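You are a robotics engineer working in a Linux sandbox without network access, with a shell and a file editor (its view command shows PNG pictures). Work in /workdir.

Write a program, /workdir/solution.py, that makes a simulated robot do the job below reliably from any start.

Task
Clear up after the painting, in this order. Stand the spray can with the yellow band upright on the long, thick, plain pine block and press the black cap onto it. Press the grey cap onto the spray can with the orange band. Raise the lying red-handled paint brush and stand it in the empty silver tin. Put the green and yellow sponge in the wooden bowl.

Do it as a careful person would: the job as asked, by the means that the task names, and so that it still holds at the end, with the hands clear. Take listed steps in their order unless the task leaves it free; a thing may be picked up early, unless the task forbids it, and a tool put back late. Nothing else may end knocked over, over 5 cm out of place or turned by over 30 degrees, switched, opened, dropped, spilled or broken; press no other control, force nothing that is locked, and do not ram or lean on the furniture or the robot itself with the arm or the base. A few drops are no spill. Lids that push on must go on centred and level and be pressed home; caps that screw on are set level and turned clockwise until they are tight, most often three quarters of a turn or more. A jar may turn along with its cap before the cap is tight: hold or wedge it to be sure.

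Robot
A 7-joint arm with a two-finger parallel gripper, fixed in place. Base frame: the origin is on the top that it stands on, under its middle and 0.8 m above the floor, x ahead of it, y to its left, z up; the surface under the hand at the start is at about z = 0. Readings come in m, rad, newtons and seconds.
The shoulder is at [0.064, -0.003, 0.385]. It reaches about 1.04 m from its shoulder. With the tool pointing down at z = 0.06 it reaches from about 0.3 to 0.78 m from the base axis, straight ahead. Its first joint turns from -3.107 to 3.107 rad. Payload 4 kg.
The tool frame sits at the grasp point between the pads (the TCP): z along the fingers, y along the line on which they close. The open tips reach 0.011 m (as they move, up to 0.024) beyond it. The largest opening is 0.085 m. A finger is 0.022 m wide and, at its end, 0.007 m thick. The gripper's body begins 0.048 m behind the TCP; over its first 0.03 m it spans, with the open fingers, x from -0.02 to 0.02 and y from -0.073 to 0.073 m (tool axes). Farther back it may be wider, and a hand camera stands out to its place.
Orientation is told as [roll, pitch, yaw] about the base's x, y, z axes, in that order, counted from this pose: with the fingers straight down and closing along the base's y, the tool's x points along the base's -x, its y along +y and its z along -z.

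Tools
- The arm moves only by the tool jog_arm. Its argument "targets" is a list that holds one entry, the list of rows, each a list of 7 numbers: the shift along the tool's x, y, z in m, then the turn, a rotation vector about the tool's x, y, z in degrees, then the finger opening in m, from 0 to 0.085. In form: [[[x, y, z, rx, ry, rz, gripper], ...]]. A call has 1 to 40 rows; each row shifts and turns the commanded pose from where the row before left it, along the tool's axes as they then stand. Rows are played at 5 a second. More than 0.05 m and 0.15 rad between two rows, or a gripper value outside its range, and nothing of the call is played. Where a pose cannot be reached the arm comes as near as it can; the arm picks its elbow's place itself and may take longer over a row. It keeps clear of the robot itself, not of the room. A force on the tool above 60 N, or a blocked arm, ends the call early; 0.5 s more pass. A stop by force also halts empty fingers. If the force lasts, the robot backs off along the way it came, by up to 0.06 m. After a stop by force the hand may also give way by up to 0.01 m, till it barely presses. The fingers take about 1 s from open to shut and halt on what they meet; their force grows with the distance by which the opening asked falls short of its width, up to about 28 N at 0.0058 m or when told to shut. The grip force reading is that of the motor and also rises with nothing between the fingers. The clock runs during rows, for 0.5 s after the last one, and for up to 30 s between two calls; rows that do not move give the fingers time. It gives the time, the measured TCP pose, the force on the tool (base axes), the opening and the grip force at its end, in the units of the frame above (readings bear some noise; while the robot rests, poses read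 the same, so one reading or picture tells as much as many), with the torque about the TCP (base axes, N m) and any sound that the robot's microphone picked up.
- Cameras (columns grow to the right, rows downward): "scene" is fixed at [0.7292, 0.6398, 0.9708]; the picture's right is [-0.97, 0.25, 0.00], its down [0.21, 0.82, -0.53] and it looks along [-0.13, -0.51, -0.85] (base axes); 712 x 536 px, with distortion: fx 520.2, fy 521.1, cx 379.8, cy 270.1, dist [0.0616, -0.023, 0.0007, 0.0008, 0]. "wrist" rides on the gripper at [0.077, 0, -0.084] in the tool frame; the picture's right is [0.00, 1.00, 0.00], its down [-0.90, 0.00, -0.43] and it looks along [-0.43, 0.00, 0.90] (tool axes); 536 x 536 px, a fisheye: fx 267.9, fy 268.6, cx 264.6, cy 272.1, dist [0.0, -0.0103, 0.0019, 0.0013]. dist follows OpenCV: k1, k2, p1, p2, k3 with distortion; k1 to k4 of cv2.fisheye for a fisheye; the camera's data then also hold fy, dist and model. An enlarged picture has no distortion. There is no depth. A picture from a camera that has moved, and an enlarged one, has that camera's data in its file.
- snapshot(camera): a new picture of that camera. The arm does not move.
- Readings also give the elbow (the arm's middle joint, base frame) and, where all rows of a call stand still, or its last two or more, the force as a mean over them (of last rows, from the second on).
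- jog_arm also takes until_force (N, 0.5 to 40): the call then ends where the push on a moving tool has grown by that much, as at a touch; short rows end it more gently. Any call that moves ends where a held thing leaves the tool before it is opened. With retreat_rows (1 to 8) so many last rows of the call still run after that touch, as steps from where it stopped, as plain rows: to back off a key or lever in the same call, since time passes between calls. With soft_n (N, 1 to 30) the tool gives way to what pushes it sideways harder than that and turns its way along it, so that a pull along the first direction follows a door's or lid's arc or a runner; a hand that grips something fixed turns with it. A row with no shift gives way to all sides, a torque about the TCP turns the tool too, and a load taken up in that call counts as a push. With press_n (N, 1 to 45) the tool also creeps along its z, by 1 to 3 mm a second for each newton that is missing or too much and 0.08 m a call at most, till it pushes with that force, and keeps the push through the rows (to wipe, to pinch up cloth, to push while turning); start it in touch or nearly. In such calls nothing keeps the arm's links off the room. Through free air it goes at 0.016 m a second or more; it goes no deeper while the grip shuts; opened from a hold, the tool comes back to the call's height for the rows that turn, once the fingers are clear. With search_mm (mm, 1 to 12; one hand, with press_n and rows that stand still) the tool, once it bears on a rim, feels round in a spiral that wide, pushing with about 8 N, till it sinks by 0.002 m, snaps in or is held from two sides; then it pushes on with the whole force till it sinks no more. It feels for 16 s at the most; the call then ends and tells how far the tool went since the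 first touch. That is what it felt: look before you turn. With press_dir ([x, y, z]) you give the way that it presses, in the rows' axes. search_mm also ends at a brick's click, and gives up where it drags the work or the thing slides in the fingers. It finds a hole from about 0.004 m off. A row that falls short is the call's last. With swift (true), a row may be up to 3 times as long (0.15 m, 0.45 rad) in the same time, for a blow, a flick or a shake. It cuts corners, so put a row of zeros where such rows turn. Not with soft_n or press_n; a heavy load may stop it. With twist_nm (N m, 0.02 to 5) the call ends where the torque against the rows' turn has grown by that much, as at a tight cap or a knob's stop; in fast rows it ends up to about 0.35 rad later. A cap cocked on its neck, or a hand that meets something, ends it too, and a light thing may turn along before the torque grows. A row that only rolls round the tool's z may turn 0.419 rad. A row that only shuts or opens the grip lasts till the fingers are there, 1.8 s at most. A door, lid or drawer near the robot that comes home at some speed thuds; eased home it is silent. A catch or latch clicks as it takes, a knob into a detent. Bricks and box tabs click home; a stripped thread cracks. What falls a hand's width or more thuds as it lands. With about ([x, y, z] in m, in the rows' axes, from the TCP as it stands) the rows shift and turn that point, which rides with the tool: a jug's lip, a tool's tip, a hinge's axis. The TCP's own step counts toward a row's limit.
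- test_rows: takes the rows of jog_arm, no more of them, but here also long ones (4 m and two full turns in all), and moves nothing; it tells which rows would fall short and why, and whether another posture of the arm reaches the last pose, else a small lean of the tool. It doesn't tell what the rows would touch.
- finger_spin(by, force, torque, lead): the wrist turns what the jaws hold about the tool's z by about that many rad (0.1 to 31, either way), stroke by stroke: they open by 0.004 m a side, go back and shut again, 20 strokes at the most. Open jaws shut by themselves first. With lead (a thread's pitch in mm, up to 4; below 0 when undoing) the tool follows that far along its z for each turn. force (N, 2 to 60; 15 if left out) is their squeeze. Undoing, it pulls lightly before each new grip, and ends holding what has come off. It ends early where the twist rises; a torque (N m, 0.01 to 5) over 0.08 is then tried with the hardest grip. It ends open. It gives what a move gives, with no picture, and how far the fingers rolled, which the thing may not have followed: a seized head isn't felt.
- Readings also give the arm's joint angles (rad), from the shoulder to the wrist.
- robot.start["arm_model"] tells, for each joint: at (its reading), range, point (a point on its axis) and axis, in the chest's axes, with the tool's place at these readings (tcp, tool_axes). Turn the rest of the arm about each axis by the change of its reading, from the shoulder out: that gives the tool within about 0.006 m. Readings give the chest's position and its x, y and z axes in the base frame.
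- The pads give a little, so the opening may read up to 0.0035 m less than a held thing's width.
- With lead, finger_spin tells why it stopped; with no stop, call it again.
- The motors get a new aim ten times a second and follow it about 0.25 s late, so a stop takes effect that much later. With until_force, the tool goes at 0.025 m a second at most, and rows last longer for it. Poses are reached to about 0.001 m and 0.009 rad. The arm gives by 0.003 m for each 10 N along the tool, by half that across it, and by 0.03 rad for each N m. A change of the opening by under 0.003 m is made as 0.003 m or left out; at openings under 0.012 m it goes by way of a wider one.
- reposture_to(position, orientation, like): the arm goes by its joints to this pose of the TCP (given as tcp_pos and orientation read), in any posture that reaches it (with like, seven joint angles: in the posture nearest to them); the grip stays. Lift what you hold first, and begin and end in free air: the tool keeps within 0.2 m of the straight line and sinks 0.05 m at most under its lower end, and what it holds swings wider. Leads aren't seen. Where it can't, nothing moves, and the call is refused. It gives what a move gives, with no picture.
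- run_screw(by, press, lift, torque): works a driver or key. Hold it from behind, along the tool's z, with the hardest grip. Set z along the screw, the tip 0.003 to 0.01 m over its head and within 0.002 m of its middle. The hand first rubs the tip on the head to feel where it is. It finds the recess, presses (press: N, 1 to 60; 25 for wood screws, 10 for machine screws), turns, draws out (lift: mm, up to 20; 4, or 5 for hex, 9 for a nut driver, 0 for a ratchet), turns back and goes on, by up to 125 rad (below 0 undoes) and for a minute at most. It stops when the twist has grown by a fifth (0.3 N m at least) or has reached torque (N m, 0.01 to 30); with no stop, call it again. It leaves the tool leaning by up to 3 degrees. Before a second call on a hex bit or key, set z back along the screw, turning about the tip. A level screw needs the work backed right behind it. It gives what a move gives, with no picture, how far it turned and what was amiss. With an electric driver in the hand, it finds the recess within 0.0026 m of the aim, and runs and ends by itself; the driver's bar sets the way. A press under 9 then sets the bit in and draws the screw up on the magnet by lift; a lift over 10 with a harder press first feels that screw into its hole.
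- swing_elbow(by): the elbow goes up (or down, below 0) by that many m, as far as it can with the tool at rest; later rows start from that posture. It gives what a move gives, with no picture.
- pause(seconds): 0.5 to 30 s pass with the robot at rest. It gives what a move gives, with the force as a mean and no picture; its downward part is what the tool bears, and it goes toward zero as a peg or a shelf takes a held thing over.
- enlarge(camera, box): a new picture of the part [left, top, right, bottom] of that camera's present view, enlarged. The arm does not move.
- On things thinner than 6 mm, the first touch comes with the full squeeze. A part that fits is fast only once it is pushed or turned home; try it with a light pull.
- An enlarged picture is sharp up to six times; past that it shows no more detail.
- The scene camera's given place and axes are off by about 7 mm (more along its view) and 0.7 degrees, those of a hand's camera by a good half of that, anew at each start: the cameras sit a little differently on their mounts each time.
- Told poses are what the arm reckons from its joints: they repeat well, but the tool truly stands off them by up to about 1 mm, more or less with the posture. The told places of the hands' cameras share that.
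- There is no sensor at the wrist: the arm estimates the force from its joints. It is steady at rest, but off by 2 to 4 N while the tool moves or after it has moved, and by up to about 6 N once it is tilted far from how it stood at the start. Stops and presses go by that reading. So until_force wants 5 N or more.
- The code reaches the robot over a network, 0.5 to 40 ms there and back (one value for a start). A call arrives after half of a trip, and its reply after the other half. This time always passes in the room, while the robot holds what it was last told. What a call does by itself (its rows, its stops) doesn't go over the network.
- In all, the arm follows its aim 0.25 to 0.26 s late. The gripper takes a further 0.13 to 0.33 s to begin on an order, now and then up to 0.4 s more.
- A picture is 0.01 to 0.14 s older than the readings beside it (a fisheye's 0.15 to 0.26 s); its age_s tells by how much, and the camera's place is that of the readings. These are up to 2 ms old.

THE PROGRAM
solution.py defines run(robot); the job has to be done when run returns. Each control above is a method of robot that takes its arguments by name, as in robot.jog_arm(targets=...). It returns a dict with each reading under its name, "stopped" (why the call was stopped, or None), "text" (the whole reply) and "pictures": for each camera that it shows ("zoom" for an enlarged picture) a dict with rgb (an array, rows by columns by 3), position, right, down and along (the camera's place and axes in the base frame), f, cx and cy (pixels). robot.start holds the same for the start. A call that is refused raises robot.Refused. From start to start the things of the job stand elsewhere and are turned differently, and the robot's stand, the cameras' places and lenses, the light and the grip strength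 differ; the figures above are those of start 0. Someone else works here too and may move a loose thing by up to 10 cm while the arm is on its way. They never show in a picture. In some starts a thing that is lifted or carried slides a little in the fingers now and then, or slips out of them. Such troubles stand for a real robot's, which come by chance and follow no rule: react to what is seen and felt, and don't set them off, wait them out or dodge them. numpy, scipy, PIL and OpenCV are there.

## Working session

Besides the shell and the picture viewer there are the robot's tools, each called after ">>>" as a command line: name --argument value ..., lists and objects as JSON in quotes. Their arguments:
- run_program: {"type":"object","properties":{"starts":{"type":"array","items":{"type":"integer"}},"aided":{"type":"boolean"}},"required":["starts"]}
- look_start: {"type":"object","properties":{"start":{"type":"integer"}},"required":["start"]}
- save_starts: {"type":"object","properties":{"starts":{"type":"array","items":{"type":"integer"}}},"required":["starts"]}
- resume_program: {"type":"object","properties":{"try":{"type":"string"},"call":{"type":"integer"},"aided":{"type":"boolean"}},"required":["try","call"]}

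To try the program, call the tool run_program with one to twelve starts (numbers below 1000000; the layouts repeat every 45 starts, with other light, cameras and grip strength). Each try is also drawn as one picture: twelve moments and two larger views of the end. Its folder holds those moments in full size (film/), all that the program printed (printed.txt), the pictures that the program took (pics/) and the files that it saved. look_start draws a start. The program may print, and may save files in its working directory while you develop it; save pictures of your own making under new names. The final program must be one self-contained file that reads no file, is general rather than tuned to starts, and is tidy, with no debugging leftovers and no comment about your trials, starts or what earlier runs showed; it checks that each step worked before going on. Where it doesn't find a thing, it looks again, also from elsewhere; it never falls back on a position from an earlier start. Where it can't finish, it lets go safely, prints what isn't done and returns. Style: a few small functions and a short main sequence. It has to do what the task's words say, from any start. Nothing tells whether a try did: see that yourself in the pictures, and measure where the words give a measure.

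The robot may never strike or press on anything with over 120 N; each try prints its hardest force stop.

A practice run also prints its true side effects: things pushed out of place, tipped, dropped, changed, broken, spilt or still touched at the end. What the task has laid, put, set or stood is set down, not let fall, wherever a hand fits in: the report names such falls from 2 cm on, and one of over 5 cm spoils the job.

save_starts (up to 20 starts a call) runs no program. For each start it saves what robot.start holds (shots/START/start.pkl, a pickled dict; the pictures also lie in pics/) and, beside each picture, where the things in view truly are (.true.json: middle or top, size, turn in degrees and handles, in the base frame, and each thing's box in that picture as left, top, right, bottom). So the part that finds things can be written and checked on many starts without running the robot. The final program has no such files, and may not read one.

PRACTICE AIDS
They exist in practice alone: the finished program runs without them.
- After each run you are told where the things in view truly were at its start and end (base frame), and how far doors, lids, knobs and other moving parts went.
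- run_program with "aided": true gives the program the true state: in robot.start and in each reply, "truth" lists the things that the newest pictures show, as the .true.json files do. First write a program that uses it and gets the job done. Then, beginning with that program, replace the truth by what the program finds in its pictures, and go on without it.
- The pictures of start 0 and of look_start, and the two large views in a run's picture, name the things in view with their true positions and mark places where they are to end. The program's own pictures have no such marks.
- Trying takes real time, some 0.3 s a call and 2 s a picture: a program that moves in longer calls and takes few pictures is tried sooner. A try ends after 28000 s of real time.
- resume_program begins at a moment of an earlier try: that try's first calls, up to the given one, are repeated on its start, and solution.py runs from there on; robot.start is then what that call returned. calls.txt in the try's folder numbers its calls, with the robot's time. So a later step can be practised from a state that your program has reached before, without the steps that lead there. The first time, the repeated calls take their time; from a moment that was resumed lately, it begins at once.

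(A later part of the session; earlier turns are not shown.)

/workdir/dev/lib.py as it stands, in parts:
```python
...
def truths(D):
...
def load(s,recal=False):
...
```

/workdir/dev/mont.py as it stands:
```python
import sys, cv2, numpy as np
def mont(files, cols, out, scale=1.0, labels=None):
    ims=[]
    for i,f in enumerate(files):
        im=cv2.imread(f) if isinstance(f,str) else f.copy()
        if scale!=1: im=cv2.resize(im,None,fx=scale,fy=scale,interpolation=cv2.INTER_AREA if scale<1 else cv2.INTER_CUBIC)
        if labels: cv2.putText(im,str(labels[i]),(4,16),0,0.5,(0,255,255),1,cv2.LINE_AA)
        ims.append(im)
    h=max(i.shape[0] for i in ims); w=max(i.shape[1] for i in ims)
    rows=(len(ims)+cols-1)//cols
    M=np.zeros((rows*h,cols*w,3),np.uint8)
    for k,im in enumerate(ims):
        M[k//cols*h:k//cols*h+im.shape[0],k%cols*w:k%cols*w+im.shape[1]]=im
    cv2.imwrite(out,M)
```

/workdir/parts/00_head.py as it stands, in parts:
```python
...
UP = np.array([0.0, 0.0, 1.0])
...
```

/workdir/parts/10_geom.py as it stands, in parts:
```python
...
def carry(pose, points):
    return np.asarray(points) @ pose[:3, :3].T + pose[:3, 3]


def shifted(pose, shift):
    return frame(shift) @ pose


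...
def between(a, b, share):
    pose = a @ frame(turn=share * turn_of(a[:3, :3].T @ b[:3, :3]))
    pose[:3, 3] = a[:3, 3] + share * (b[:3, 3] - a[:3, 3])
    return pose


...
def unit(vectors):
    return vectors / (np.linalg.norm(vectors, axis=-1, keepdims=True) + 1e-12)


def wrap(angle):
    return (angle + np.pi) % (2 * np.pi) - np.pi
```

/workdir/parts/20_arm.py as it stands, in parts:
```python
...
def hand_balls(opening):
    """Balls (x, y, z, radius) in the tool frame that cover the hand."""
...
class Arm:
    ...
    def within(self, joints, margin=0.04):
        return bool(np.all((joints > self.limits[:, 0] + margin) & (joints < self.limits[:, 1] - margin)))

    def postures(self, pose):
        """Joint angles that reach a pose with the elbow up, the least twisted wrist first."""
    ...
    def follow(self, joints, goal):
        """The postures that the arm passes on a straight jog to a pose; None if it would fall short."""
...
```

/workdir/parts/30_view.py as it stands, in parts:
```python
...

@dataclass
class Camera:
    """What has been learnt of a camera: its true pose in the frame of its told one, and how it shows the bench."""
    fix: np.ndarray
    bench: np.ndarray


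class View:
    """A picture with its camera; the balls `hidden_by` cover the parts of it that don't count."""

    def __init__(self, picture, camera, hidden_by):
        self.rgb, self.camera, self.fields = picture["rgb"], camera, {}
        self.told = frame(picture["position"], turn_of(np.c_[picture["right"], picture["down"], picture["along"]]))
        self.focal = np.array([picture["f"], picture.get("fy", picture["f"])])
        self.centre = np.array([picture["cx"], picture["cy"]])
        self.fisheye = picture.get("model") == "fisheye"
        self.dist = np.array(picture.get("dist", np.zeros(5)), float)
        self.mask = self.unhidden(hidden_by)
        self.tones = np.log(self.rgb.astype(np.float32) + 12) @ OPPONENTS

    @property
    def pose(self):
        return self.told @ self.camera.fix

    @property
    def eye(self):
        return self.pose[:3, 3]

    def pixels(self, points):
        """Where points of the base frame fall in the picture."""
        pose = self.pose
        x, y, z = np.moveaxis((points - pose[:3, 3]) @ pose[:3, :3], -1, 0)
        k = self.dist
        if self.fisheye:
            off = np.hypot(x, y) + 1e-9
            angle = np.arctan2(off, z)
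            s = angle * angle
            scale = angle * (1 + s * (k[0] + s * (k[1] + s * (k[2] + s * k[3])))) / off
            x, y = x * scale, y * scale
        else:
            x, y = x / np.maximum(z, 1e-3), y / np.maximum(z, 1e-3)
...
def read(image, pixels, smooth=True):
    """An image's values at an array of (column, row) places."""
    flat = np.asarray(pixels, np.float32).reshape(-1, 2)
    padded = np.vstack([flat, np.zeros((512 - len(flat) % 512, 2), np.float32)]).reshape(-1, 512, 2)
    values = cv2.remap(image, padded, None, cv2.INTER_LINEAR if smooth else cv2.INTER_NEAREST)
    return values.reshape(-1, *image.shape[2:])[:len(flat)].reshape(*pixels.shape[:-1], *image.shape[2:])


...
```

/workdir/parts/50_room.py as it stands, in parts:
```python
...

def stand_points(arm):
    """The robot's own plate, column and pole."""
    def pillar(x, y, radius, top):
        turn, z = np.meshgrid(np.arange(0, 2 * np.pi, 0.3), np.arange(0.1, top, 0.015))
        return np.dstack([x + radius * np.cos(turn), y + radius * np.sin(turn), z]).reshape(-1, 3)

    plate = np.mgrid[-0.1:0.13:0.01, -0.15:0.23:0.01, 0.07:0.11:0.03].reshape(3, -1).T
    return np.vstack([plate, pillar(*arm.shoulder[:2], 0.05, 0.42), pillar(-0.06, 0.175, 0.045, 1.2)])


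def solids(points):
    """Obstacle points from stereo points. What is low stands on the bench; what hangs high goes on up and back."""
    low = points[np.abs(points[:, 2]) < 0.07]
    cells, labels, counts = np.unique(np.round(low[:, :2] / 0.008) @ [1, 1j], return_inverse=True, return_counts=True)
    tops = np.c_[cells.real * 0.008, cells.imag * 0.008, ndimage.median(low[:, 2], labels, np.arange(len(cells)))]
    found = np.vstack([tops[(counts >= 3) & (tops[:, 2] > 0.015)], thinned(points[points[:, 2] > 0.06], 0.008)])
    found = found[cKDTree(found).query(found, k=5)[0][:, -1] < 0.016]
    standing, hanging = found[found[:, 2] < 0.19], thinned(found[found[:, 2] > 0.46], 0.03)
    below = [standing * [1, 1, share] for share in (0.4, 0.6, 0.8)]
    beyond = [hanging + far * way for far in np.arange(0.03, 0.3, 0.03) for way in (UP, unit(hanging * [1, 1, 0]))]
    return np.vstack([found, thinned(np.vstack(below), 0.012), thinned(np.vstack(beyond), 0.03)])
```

View /workdir/view/a.png

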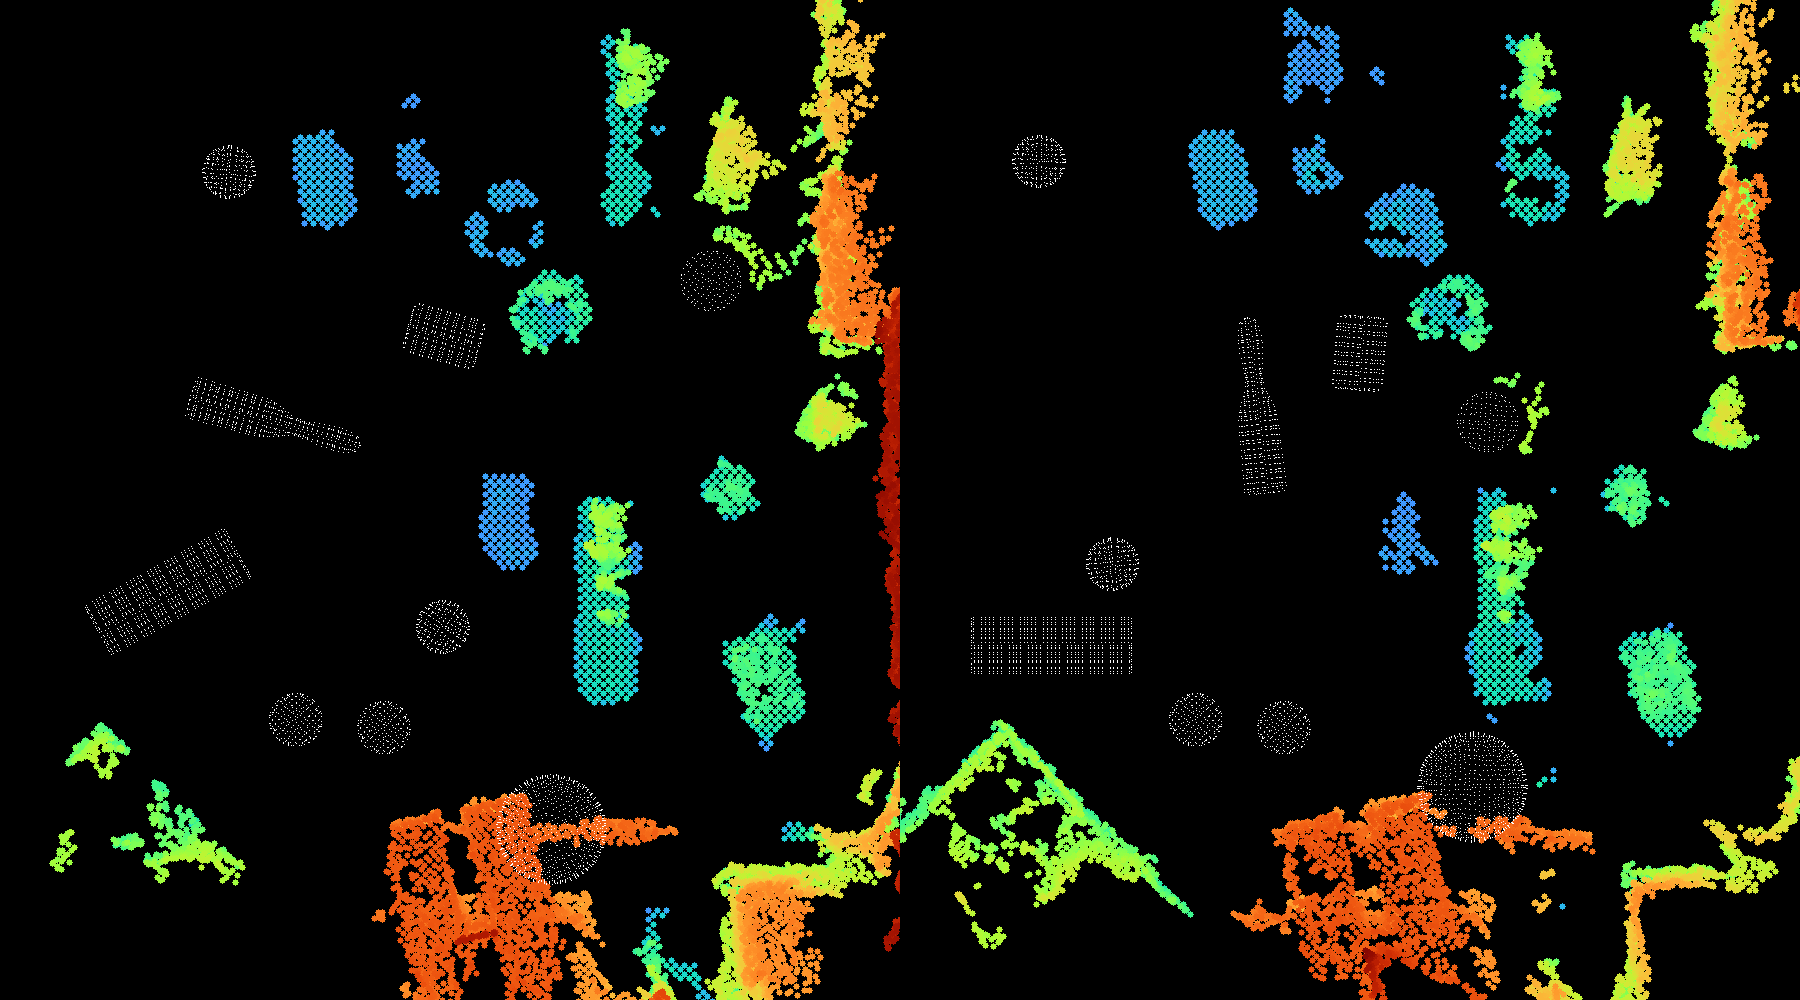

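```bash
cd /workdir && python3 - <<'E'
s=open('parts/50_room.py').read()
s=s.replace('''    below = [standing * [1, 1, share] for share in (0.4, 0.6, 0.8)]
''','''    below = [standing * [1, 1, share] for share in (0.4, 0.6, 0.8)]
''')
s+='''

@dataclass
class Way:
    """A straight-legged way down to a pose of the tool: the posture at its top and its stops from there on."""
    cost: float
    joints: np.ndarray
    stops: list


def strain(joints):
    """How awkward a posture is: a twisted wrist, or joints near their limits."""
    near_limits = [0.6 - joints[3], joints[3] - 2.25, abs(joints[5]) - 1.7, abs(joints[4]) - 2.5, abs(joints[6]) - 2.5]
    return 0.12 * abs(joints[4]) + 0.06 * abs(joints[6]) + 2 * np.maximum(near_limits, 0).sum()


class Room:
    """Where the things of the job and the obstacles are, and ways for the arm between them."""

    def __init__(self, arm):
        self.arm, self.things = arm, {}
        self.clutter = cKDTree(stand_points(arm))

    def skin(self, name):
        return carry(self.things[name], SHAPES[name].skin)

    def map(self, points):
        """Take stereo points for the obstacles, less those that belong to the known things."""
        for name in self.things:
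            skin = self.skin(name)
            apart = cKDTree(skin[:, :2]).query(points[:, :2], distance_upper_bound=0.03)[0]
            points = points[(apart > 0.018) | (points[:, 2] > skin[:, 2].max() + 0.03)]
        self.clutter = cKDTree(np.vstack([stand_points(self.arm), solids(points)]))

    def gauge(self, opening, load=(), without=()):
        """A function that tells how clear postures are, with this finger opening and these points in the hand."""
        hand = hand_balls(opening)
        balls = np.vstack([hand, np.c_[np.reshape(load, (-1, 3)), np.full(len(load), 0.003)]])
        skins = [self.skin(name) for name in self.things if name not in without]
        trees = [self.clutter] + [cKDTree(np.vstack(skins))] * bool(skins)

        def clearances(postures):
            body = np.array([self.arm.balls(joints, balls) for joints in postures])
            places, radii = body[..., :3], body[..., 3]
            links = body.shape[1] - len(balls)
            apart = np.min([tree.query(places, distance_upper_bound=0.16)[0] for tree in trees], axis=0)
            apart[:, :links + len(hand)] = np.minimum(apart, places[..., 2] + 0.006)[:, :links + len(hand)]
            upper_arm = np.linalg.norm(places[:, links:, None] - places[:, None, :5], axis=-1).min(2) - 0.055
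            apart[:, links:] = np.minimum(apart[:, links:], upper_arm)
            return np.minimum((apart - radii).min(1), 0.09)

        return clearances

    def way_to(self, poses, rise, gauge, limit=np.inf):
        """The best way to one of these tool poses, of which the last `rise` goes straight down; None if there is none."""
        ends = [(strain(joints), joints, pose) for pose in poses for joints in self.arm.postures(pose)]
        best = None
        for awkward, joints, pose in sorted(ends, key=lambda end: end[0]):
            if awkward > limit:
                break
            above, back = shifted(pose, rise * UP), unit(-pose[:3, 2] * [1, 1, 0] + 1e-3 * UP)
            descent = self.arm.follow(joints, above) if gauge([joints])[0] > 0.002 else None
            for detour, away in enumerate((UP, unit(UP + back), unit(0.2 * UP + back)) if descent else ()):
                top = shifted(above, 0.08 * away)
                approach = self.arm.follow(descent[-1], top)
                if approach:
                    clear = gauge([joints] + descent + approach)
                    cost = awkward + 0.1 * detour + np.exp(-clear.min() / 0.012) + np.exp(-clear / 0.02).mean()
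                    if clear.min() > 0.002 and clear[-1] > 0.012 and cost < limit:
                        stops = [top, between(top, above, 0.5)]
                        stops += [between(above, pose, s) for s in np.linspace(0, 1, int(rise / 0.045) + 2)]
                        best, limit = Way(cost, approach[-1], stops), cost
        return best

    def route(self, begin, end, gauge):
        """Postures by way of which the arm gets clear from one posture to another; None if it finds none."""
        floor = min(0.02, *(gauge([begin, end]) - 0.004))
        best, least = None, np.inf
        for attempt in range(240):
            lifts = np.abs(RANDOM.normal(size=(2, 1))) * [0, -0.25, 0, 0, 0, 0, 0]
            vias = begin + np.sort(RANDOM.uniform(size=(2, 1)), 0) * (end - begin) + lifts
            vias = (vias + RANDOM.normal(size=(2, 7)) * [1, 1, 0, 2, 1, 2, 1] * attempt / 500)[:(attempt + 1) % 2 + 1]
            corners = [begin, *(vias if attempt else ()), end]
            if all(self.arm.within(via) for via in corners[1:-1]):
                path = np.vstack([np.linspace(a, b, int(np.abs(b - a) @ SWEEP / 0.03) + 2)
                                  for a, b in zip(corners, corners[1:])])
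                clear = gauge(path)
                cost = np.exp(-clear / 0.02).sum() + 0.03 * len(path) + 0.2 * len(corners)
                if clear.min() > floor and cost < least:
                    best, least = corners[1:], cost
            if best and (attempt >= 30 or attempt == 0 and clear.min() > 0.05):
                break
        return best
'''
s=s.replace('''def stand_points''','''SWEEP = np.array([0.7, 0.7, 0.3, 0.5, 0.25, 0.3, 0.12])  # m that the hand goes for a rad of each joint


def stand_points''')
open('parts/50_room.py','w').write(s)
E
cat > dev/lay.py <<'E'
from lib import *
def layout(s):
    tr=[]
    for c in ('scene','wrist'):
        T=json.load(open(f'shots/{s}/pics/000_{c}.true.json'));tr+=T if isinstance(T,list) else T.get('things',T)
    lids=[np.array(t['centre'][:2]) for t in tr if t['name']=='lid']
    try: T=truths(dict(tri=[[dict(truth=[t for t in tr if t['name']!='lid'])]],scenes=[]))
    except Exception as e: T={}
    return T,lids,tr
if __name__=='__main__':
    for s in range(45):
        T,lids,tr=layout(s);sh=np.array([.06,0]);o=[]
        for n in ('yellow can','block','orange can','brush','tin','sponge','bowl'):
            if n not in T: o.append('   -   ');continue
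            d=T[n][:2]-sh;o.append(f'{np.hypot(*d):.2f}'+(f'/{np.degrees(wrap(T[n][2]-np.arctan2(d[1],d[0]))):4.0f}' if n in('brush','sponge') else ''))
        print(s,*o,[tuple(l.round(3).tolist()) for l in lids[:1]])
E
python3 dev/lay.py
```

```text
0 0.79 0.54 0.42 0.63/ -80 1.00 0.80/ 143 0.39 [(0.332, 0.092)]
1 0.89 0.45 0.38 0.52/ -85 0.95 0.78/ 127 0.45 [(0.368, -0.028)]
2 0.89 0.37 0.45 0.59/  84 1.00 0.76/  99 0.45 []
3 0.86 0.36 0.57 0.61/   8 0.83 0.80/  33 0.48 []
4 0.78 0.52 0.45 0.61/  72 0.91 0.80/ 120 0.42 [(0.403, 0.007)]
5 0.60 0.34 0.63 0.75/ -69 0.85 0.84/  76 0.48 [(0.368, 0.127)]
6 0.83 0.46 0.47 0.63/-123 0.94 0.68/ 179 0.38 []
7 0.61 0.23 0.51 0.66/ -82 0.95 0.81/  34 0.48 [(0.332, 0.092)]
8 0.71 0.46 0.49 0.64/ 136 0.86 0.80/ 126 0.45 []
9 0.83 0.52 0.47 0.72/  92 0.82 0.88/-177 0.49 [(0.368, 0.127)]
10 0.81 0.48 0.55 0.64/ -97 0.68 0.79/ 160 0.39 [(0.403, 0.163)]
11 0.73 0.32 0.56 0.60/  42 0.85 0.83/  63 0.54 []
12 0.74 0.53 0.62 0.67/  20 0.90 0.85/-164 0.51 [(0.474, 0.078)]
13 0.73 0.46 0.42 0.65/ -73 0.96 0.74/  50 0.45 [(0.368, -0.028)]
14 0.55 0.39 0.57 0.50/   6 0.75 0.80/ 145 0.47 [(0.403, 0.007)]
15 0.86 0.51 0.42 0.62/-168 0.85 0.78/ 110 0.40 [(0.368, -0.028)]
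16 0.64 0.49 0.49 0.65/  -7 0.83 0.93/  71 0.48 [(0.368, 0.127)]
17 0.76 0.66 0.54 0.67/ 114 0.86 0.90/ 159 0.46 []
18 0.90 0.35 0.51 0.69/-176 0.66 0.73/  65 0.45 []
19 0.96 0.51 0.52 0.72/ -10 0.85 0.87/  14 0.26 [(0.368, 0.127)]
20 0.93 0.65 0.45 0.58/ 179 0.87 0.81/ 165 0.51 [(0.368, 0.127)]
21 0.78 0.28 0.35 0.45/ -75 0.98 0.69/  48 0.41 [(0.297, 0.057)]
22 0.72 0.41 0.59 0.70/ -90 0.79 0.81/  19 0.30 [(0.3, -0.17)]
23 0.65 0.39 0.58 0.43/  15 0.97 0.77/ 111 0.43 [(0.297, 0.057)]
24 0.92 0.69 0.56 0.72/  19 0.78 0.90/ 112 0.45 [(0.368, 0.127)]
25 0.90 0.33 0.44 0.69/ -62 0.92 0.82/  71 0.47 [(0.403, 0.007)]
26 0.90 0.46 0.39 0.55/ -86 0.84 0.75/  91 0.45 [(0.297, 0.057)]
27 0.98 0.56 0.57 0.67/-161 0.98 0.80/  56 0.54 []
28 0.72 0.58 0.56 0.71/  21 0.96 0.83/ 102 0.47 [(0.403, 0.163)]
29 0.81 0.51 0.50 0.64/ -98 0.77 0.80/  92 0.51 [(0.368, 0.127)]
30 0.68 0.28 0.45 0.58/  38 0.99 0.81/ 156 0.42 [(0.403, 0.007)]
31 0.59 0.37 0.37 0.49/ 108 0.97 0.61/ 178 0.47 [(0.368, -0.028)]
32 0.75 0.53 0.54 0.72/-162 1.00 0.91/ 174 0.48 []
33 0.94 0.26 0.46 0.62/ 111 1.02 0.71/  57 0.44 [(0.368, 0.127)]
34 0.90 0.53 0.46 0.65/ 132 0.89 0.80/  32 0.40 [(0.368, -0.028)]
35 0.64 0.46 0.44 0.53/ -70 0.78 0.74/ 115 0.34 []
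36 0.72 0.41 0.41 0.58/ -72 0.87 0.84/ 131 0.47 [(0.368, 0.127)]
37 0.83 0.38 0.56 0.69/ -62 1.00 0.81/ 171 0.48 [(0.438, 0.043)]
38 0.92 0.35 0.57 0.65/   8 0.93 0.77/  84 0.48 []
39 0.66 0.53 0.50 0.72/  95 0.97 0.84/  22 0.48 [(0.368, 0.127)]
40 0.65 0.27 0.63 0.71/ -80 1.00 0.80/ 135 0.49 []
41 0.77 0.38 0.52 0.64/ 119 0.92 0.73/  31 0.50 [(0.368, -0.028)]
42 0.73 0.62 0.57 0.75/-169 0.92 0.91/  87 0.45 [(0.368, 0.127)]
43 0.97 0.42 0.47 0.64/  16 0.93 0.76/ 180 0.52 [(0.438, 0.043)]
44 0.91 0.31 0.40 0.63/-155 0.76 0.74/-158 0.49 [(0.368, -0.028)]
```

```bash
cd /workdir && ls parts dev runs && cat parts/00_head.py parts/10_geom.py parts/20_arm.py parts/25_shape.py
```

```text
dev:
base0.py
cal0.py
cal1.py
col0.py
collect.py
det0.py
det1.py
k0.py
k1.py
lay.py
lib.py
mont.py
ov0.py
pics.py
st0.py
t1.py
t2.py

parts:
00_head.py
10_geom.py
20_arm.py
25_shape.py
30_view.py
35_find.py
40_hand.py
50_room.py

runs:
004_start0
005_start0
006_start0
007_start0
008_start0
009_start0
010_start0
011_start0
012_start1
012_start10
012_start22
013_start10
013_start22
013_start41
014_start0
014_start10
014_start13
014_start18
014_start2
014_start22
014_start41
014_start44
015_start2
016_start0
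016_start10
016_start13
016_start18
016_start22
016_start41
016_start44
"""Clear up after the painting: cap both spray cans, stand the brush in the tin, put the sponge in the bowl.

The hand camera surveys the bench first. That calibrates both cameras, maps the obstacles in stereo and
finds the things by their shapes and colours. Each move is checked against the map before it is played,
each thing is looked at again as the hand closes in, and each step is checked before the next begins.
Poses are 4 x 4 matrices in the base frame; lengths are in m, angles in rad.
"""
import itertools
from dataclasses import dataclass, replace

import cv2
import numpy as np
from scipy import ndimage
from scipy.optimize import least_squares
from scipy.spatial import cKDTree
from scipy.spatial.transform import Rotation

UP = np.array([0.0, 0.0, 1.0])
OPEN = 0.085


class Trouble(Exception):
    """A step went wrong; it may be tried again."""


# ---------------------------------------------------------------- poses

def frame(position=(0, 0, 0), turn=(0, 0, 0)):
    """The pose with this position and rotation vector."""
    pose = np.eye(4)
    pose[:3, :3] = cv2.Rodrigues(np.array(turn, float))[0]
    pose[:3, 3] = position
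    return pose


def carry(pose, points):
    return np.asarray(points) @ pose[:3, :3].T + pose[:3, 3]


def shifted(pose, shift):
    return frame(shift) @ pose


def turn_of(matrix):
    return Rotation.from_matrix(matrix[:3, :3]).as_rotvec()


def gap(a, b):
    """Distance and angle between two poses."""
    return np.linalg.norm(a[:3, 3] - b[:3, 3]), np.linalg.norm(turn_of(a[:3, :3].T @ b[:3, :3]))


def between(a, b, share):
    pose = a @ frame(turn=share * turn_of(a[:3, :3].T @ b[:3, :3]))
    pose[:3, 3] = a[:3, 3] + share * (b[:3, 3] - a[:3, 3])
    return pose


def aim(position, heading, tilt):
    """Tool pose that leans from straight down towards a heading, with the hand camera on that side."""
    return frame(position, heading * UP) @ frame(turn=(0, -tilt, 0)) @ frame(turn=(np.pi, 0, 0))


def frames(shifts, turns):
    """Many poses at once."""
    poses = np.tile(np.eye(4), (len(shifts), 1, 1))
    poses[:, :3, :3], poses[:, :3, 3] = Rotation.from_rotvec(turns).as_matrix(), shifts
    return poses


def grid_of(radius, step):
    """Level points, evenly spaced, that fill a disc round the origin."""
    x, y = np.meshgrid(*[step * np.arange(-int(radius / step), int(radius / step) + 1)] * 2)
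    return np.dstack([x, y, 0 * x])[np.hypot(x, y) <= radius]


def thinned(points, step, least=1):
    """One point for each cube of this size that holds at least so many."""
    points = points.reshape(-1, 3)
    cubes = np.round(points / step).astype(np.int64) @ [1 << 40, 1 << 20, 1]
    _, first, counts = np.unique(cubes, return_index=True, return_counts=True)
    return points[first[counts >= least]]


def unit(vectors):
    return vectors / (np.linalg.norm(vectors, axis=-1, keepdims=True) + 1e-12)


def wrap(angle):
    return (angle + np.pi) % (2 * np.pi) - np.pi


# ---------------------------------------------------------------- the arm's geometry

HAND = np.array([[0, 0.018, -0.082, 0.034], [0, -0.018, -0.082, 0.034], [0, 0, -0.105, 0.041], [0, 0, -0.135, 0.043],
                 [0, 0, -0.165, 0.043], [0, 0, -0.2, 0.045], [0, 0, -0.235, 0.047], [0, 0, -0.27, 0.052],
                 [0.082, 0, -0.097, 0.026], [0.052, 0, -0.11, 0.02], [-0.04, 0, -0.13, 0.022],
                 [0.055, 0.028, -0.165, 0.026], [0.055, 0, -0.165, 0.028], [0.055, -0.028, -0.165, 0.026]])


def tip_reach(opening):
    """How far the finger tips reach beyond the TCP."""
    return 0.024 - 0.013 * (opening / OPEN) ** 2.5


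def hand_balls(opening):
    """Balls (x, y, z, radius) in the tool frame that cover the hand."""
    y, tip = opening / 2, tip_reach(opening)
    finger = np.array([[0.006, y + 0.004, tip - 0.006, 0.006], [-0.006, y + 0.004, tip - 0.006, 0.006],
                       [0, y + 0.007, tip - 0.021, 0.012], [0, y + 0.012, tip - 0.04, 0.016],
                       [0, 0.6 * y + 0.029, tip - 0.058, 0.019], [0, 0.3 * y + 0.04, -0.07, 0.02]])
    return np.vstack([finger, finger * [1, -1, 1, 1], HAND])


class Arm:
    """Forward and inverse kinematics from the robot's own arm model."""

    def __init__(self, start):
        model, chest = start["arm_model"], np.array(start["chest position"])
        self.at, self.limits = np.array(model["at"]), np.array(model["range"])
        self.points, self.axes = np.array(model["point"]) + chest, unit(np.array(model["axis"]))
        self.tool = frame(np.array(model["tcp"]) + chest, turn_of(np.array(model["tool_axes"]).T))
        tool, points, _ = self.forward(np.zeros(7))
        self.shoulder = np.array([*points[0, :2], points[1, 2]])
        self.lengths = np.diff([points[1, 2], points[3, 2], points[5, 2], tool[2, 3]])
        self.upright = tool[:3, :3]

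    def forward(self, joints):
        """Tool pose, and a point and the direction of each joint's axis."""
        moved, points, axes = np.eye(4), [], []
        for point, axis, angle in zip(self.points, self.axes, joints - self.at):
            points.append(carry(moved, point))
            axes.append(moved[:3, :3] @ axis)
            step = frame(turn=axis * angle)
            step[:3, 3] = point - step[:3, :3] @ point
            moved = moved @ step
        return moved @ self.tool, np.array(points), np.array(axes)

    def heading(self, position):
        return np.arctan2(position[1] - self.shoulder[1], position[0] - self.shoulder[0])

    def radius(self, position):
        return np.linalg.norm(position[:2] - self.shoulder[:2])

    def polar(self, heading, radius, height):
        return np.array([*(self.shoulder[:2] + radius * np.array([np.cos(heading), np.sin(heading)])), height])

    def within(self, joints, margin=0.04):
        return bool(np.all((joints > self.limits[:, 0] + margin) & (joints < self.limits[:, 1] - margin)))

    def postures(self, pose):
        """Joint angles that reach a pose with the elbow up, the least twisted wrist first."""
        upper, fore, hand = self.lengths
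        wrist = pose[:3, 3] - hand * pose[:3, 2] - self.shoulder
        cosine = (wrist @ wrist - upper ** 2 - fore ** 2) / (2 * upper * fore)
        if abs(cosine) > 0.98:
            return []
        elbow, base = np.arccos(cosine), np.arctan2(wrist[1], wrist[0])
        lean = np.arctan2(np.hypot(*wrist[:2]), wrist[2]) - np.arctan2(fore * np.sin(elbow), upper + fore * cosine)
        forearm = frame(turn=base * UP) @ frame(turn=(0, lean + elbow, 0))
        rest = forearm[:3, :3].T @ pose[:3, :3] @ self.upright.T
        twist = np.arctan2(rest[1, 2], rest[0, 2])
        roll = np.arctan2(rest[1, 0] - rest[0, 1], rest[0, 0] + rest[1, 1]) - twist
        bend = np.arccos(np.clip(rest[2, 2], -1, 1))
        both = [np.array([base, lean, 0, elbow, wrap(flip - twist), bend * np.cos(flip), wrap(flip - roll)])
                for flip in (0, np.pi)]
        return sorted((q for q in both if self.within(q, 0.08)), key=lambda q: abs(q[4]) + 0.5 * abs(q[6]))

    def follow(self, joints, goal):
        """The postures that the arm passes on a straight jog to a pose; None if it would fall short."""
        begin = self.forward(joints)[0]
        distance, angle = gap(begin, goal)
        path = []
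        for share in np.linspace(0, 1, int(max(distance / 0.012, angle / 0.06)) + 2)[1:]:
            wanted = between(begin, goal, share)
            for _ in range(8):
                tool, points, axes = self.forward(joints)
                error = np.r_[wanted[:3, 3] - tool[:3, 3], turn_of(wanted[:3, :3] @ tool[:3, :3].T)]
                if np.abs(error).max() < 5e-4:
                    break
                jacobian = np.r_[np.cross(axes, tool[:3, 3] - points).T, axes.T]
                joints = joints + jacobian.T @ np.linalg.solve(jacobian @ jacobian.T + 1e-4 * np.eye(6), error)
            if np.abs(error).max() > 2e-3 or not self.within(joints, 0.01):
                return None
            path.append(joints)
        return path

    def balls(self, joints, tool_balls):
        """Balls in the base frame that cover the links, followed by the given ones of the tool."""
        tool, points, _ = self.forward(joints)
        links = np.vstack([np.linspace(points[1], points[3], 9)[3:], np.linspace(points[3], points[5], 8)[1:]])
        radii = [0.052] * 4 + [0.06, 0.066, 0.06] + [0.05] * 4 + [0.054, 0.06]
        return np.vstack([np.c_[links, radii], np.c_[carry(tool, tool_balls[:, :3]), tool_balls[:, 3]]])


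# ---------------------------------------------------------------- what the things look like

class Shape:
    """A solid made of stacked outlines, kept as samples of its painted faces and of the edges between them."""

    def __init__(self, rings, paint, symmetry, hollow=False):
        self.symmetry = symmetry
        self.skin = thinned(ndimage.zoom(np.hstack([rings, rings[:, :1]])[:-2 if hollow else None], (8, 5, 1), order=1), 0.006)
        self.height, self.radius = rings[..., 2].max(), np.hypot(rings[..., 0], rings[..., 1]).max()
        ahead = np.roll(rings, -1, axis=1)
        centres = (rings[:-1] + rings[1:] + ahead[:-1] + ahead[1:]) / 4
        normals = np.cross(ahead[1:] - rings[:-1], rings[1:] - ahead[:-1]) / 2
        self.faces, self.areas = centres.reshape(-1, 3), np.linalg.norm(normals, axis=-1).ravel()
        self.normals = unit(normals).reshape(-1, 3)
        self.paints = np.array([paint(*face) for face in self.faces])
        index = np.arange(len(self.faces)).reshape(centres.shape[:2])
        tails = np.vstack([rings[1:-1].reshape(-1, 3), ahead[:-1].reshape(-1, 3)])
        heads = np.vstack([ahead[1:-1].reshape(-1, 3), ahead[1:].reshape(-1, 3)])
        self.edges, self.tangents = (tails + heads) / 2, heads - tails
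        self.lengths = np.linalg.norm(self.tangents, axis=1)
        a, b = self.sides = np.array([np.r_[index[:-1].ravel(), index.ravel()],
                                      np.r_[index[1:].ravel(), np.roll(index, -1, axis=1).ravel()]])
        self.marked = (self.paints[a] != self.paints[b]) | (np.sum(self.normals[a] * self.normals[b], 1) < 0.3)


def lathe(profile, hollow=False):
    """A round shape from rows of radius, height and the paint from there up."""
    around = np.arange(24) * np.pi / 12
    rings = np.array([np.c_[r * np.cos(around), r * np.sin(around), np.full(24, z)] for r, z, _ in profile])
    middles = np.array([row[:2] for row in profile[:-1]]) / 2 + np.array([row[:2] for row in profile[1:]]) / 2
    return Shape(rings, lambda x, y, z: profile[np.argmin(np.hypot(*(middles - [np.hypot(x, y), z]).T))][2], 0, hollow)


def slab(outline, layers, paint, symmetry):
    """A flat shape from half its outline, as (x, half width), and layers, as (height, share of the width)."""
    x, y = np.vstack([np.array(outline) * [1, -1], outline[::-1]]).T
    return Shape(np.array([np.c_[x, y * share, np.full(len(x), z)] for z, share in layers]), paint, symmetry)


def can_shape(band):
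    return lathe([(0, 0, ""), (0.033, 0, ""), (0.033, 0.025, ""), (0.033, 0.05, ""), (0.033, 0.075, ""),
                  (0.033, 0.1, ""), (0.033, 0.13, band), (0.033, 0.145, ""), (0.0285, 0.155, ""), (0.016, 0.164, ""),
                  (0.007, 0.165, "white"), (0.007, 0.179, "white"), (0, 0.179, "")])


def cap_shape(paint):
    return lathe([(0, 0, paint), (0.033, 0, paint), (0.033, 0.016, paint), (0.033, 0.032, paint), (0.0325, 0.049, paint),
                  (0.029, 0.052, paint), (0.018, 0.052, paint), (0, 0.052, "")])


SHAPES = {
    "yellow can": can_shape("yellow"),
    "orange can": can_shape("orange"),
    "black cap": cap_shape("black"),
    "grey cap": cap_shape("grey"),
    "tin": lathe([(0, 0, ""), (0.0375, 0, ""), (0.0375, 0.037, ""), (0.0375, 0.074, ""), (0.0375, 0.11, "dark"),
                  (0.022, 0.11, "dark"), (0, 0.11, "")], hollow=True),
    "bowl": lathe([(0, 0, "wood"), (0.035, 0, "wood"), (0.055, 0.016, "wood"), (0.066, 0.038, "wood"),
                   (0.069, 0.06, "wood"), (0.04, 0.06, "wood"), (0, 0.06, "")], hollow=True),
    "block": slab([(-0.1, 0), (-0.1, 0.017), *[(x, 0.035) for x in np.linspace(-0.1, 0.1, 9)], (0.1, 0.017), (0.1, 0)],
                  [(0, 0), (0, 1), (0.038, 1), (0.038, 0.5), (0.038, 0)],
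                  lambda x, y, z: "pine" if z > 0.03 else "", 2),
    "sponge": slab([(-0.046, 0), (-0.046, 0.013), (-0.046, 0.026), (-0.041, 0.031), (-0.02, 0.031), (0, 0.031),
                    (0.02, 0.031), (0.041, 0.031), (0.046, 0.026), (0.046, 0.013), (0.046, 0)],
                   [(0, 0), (0, 1), (0.025, 1), (0.032, 1), (0.032, 0.5), (0.032, 0)],
                   lambda x, y, z: "green" if z > 0.025 else "foam", 2),
    "brush": slab([(-0.112, 0), (-0.108, 0.009), (-0.099, 0.013), (-0.083, 0.015), (-0.067, 0.014), (-0.05, 0.0118),
                   (-0.035, 0.01), (-0.022, 0.012), (-0.01, 0.017), (0.003, 0.0215), (0.016, 0.0245), (0.035, 0.025),
                   (0.054, 0.025), (0.072, 0.0255), (0.09, 0.026), (0.108, 0.0265), (0.109, 0.013), (0.109, 0)],
                  [(0.002, 0), (0.002, 0.6), (0.006, 1), (0.011, 1), (0.015, 0.6), (0.015, 0)],
                  lambda x, y, z: "red" if x < 0.016 else "" if x < 0.054 else "black", 1),
}
```

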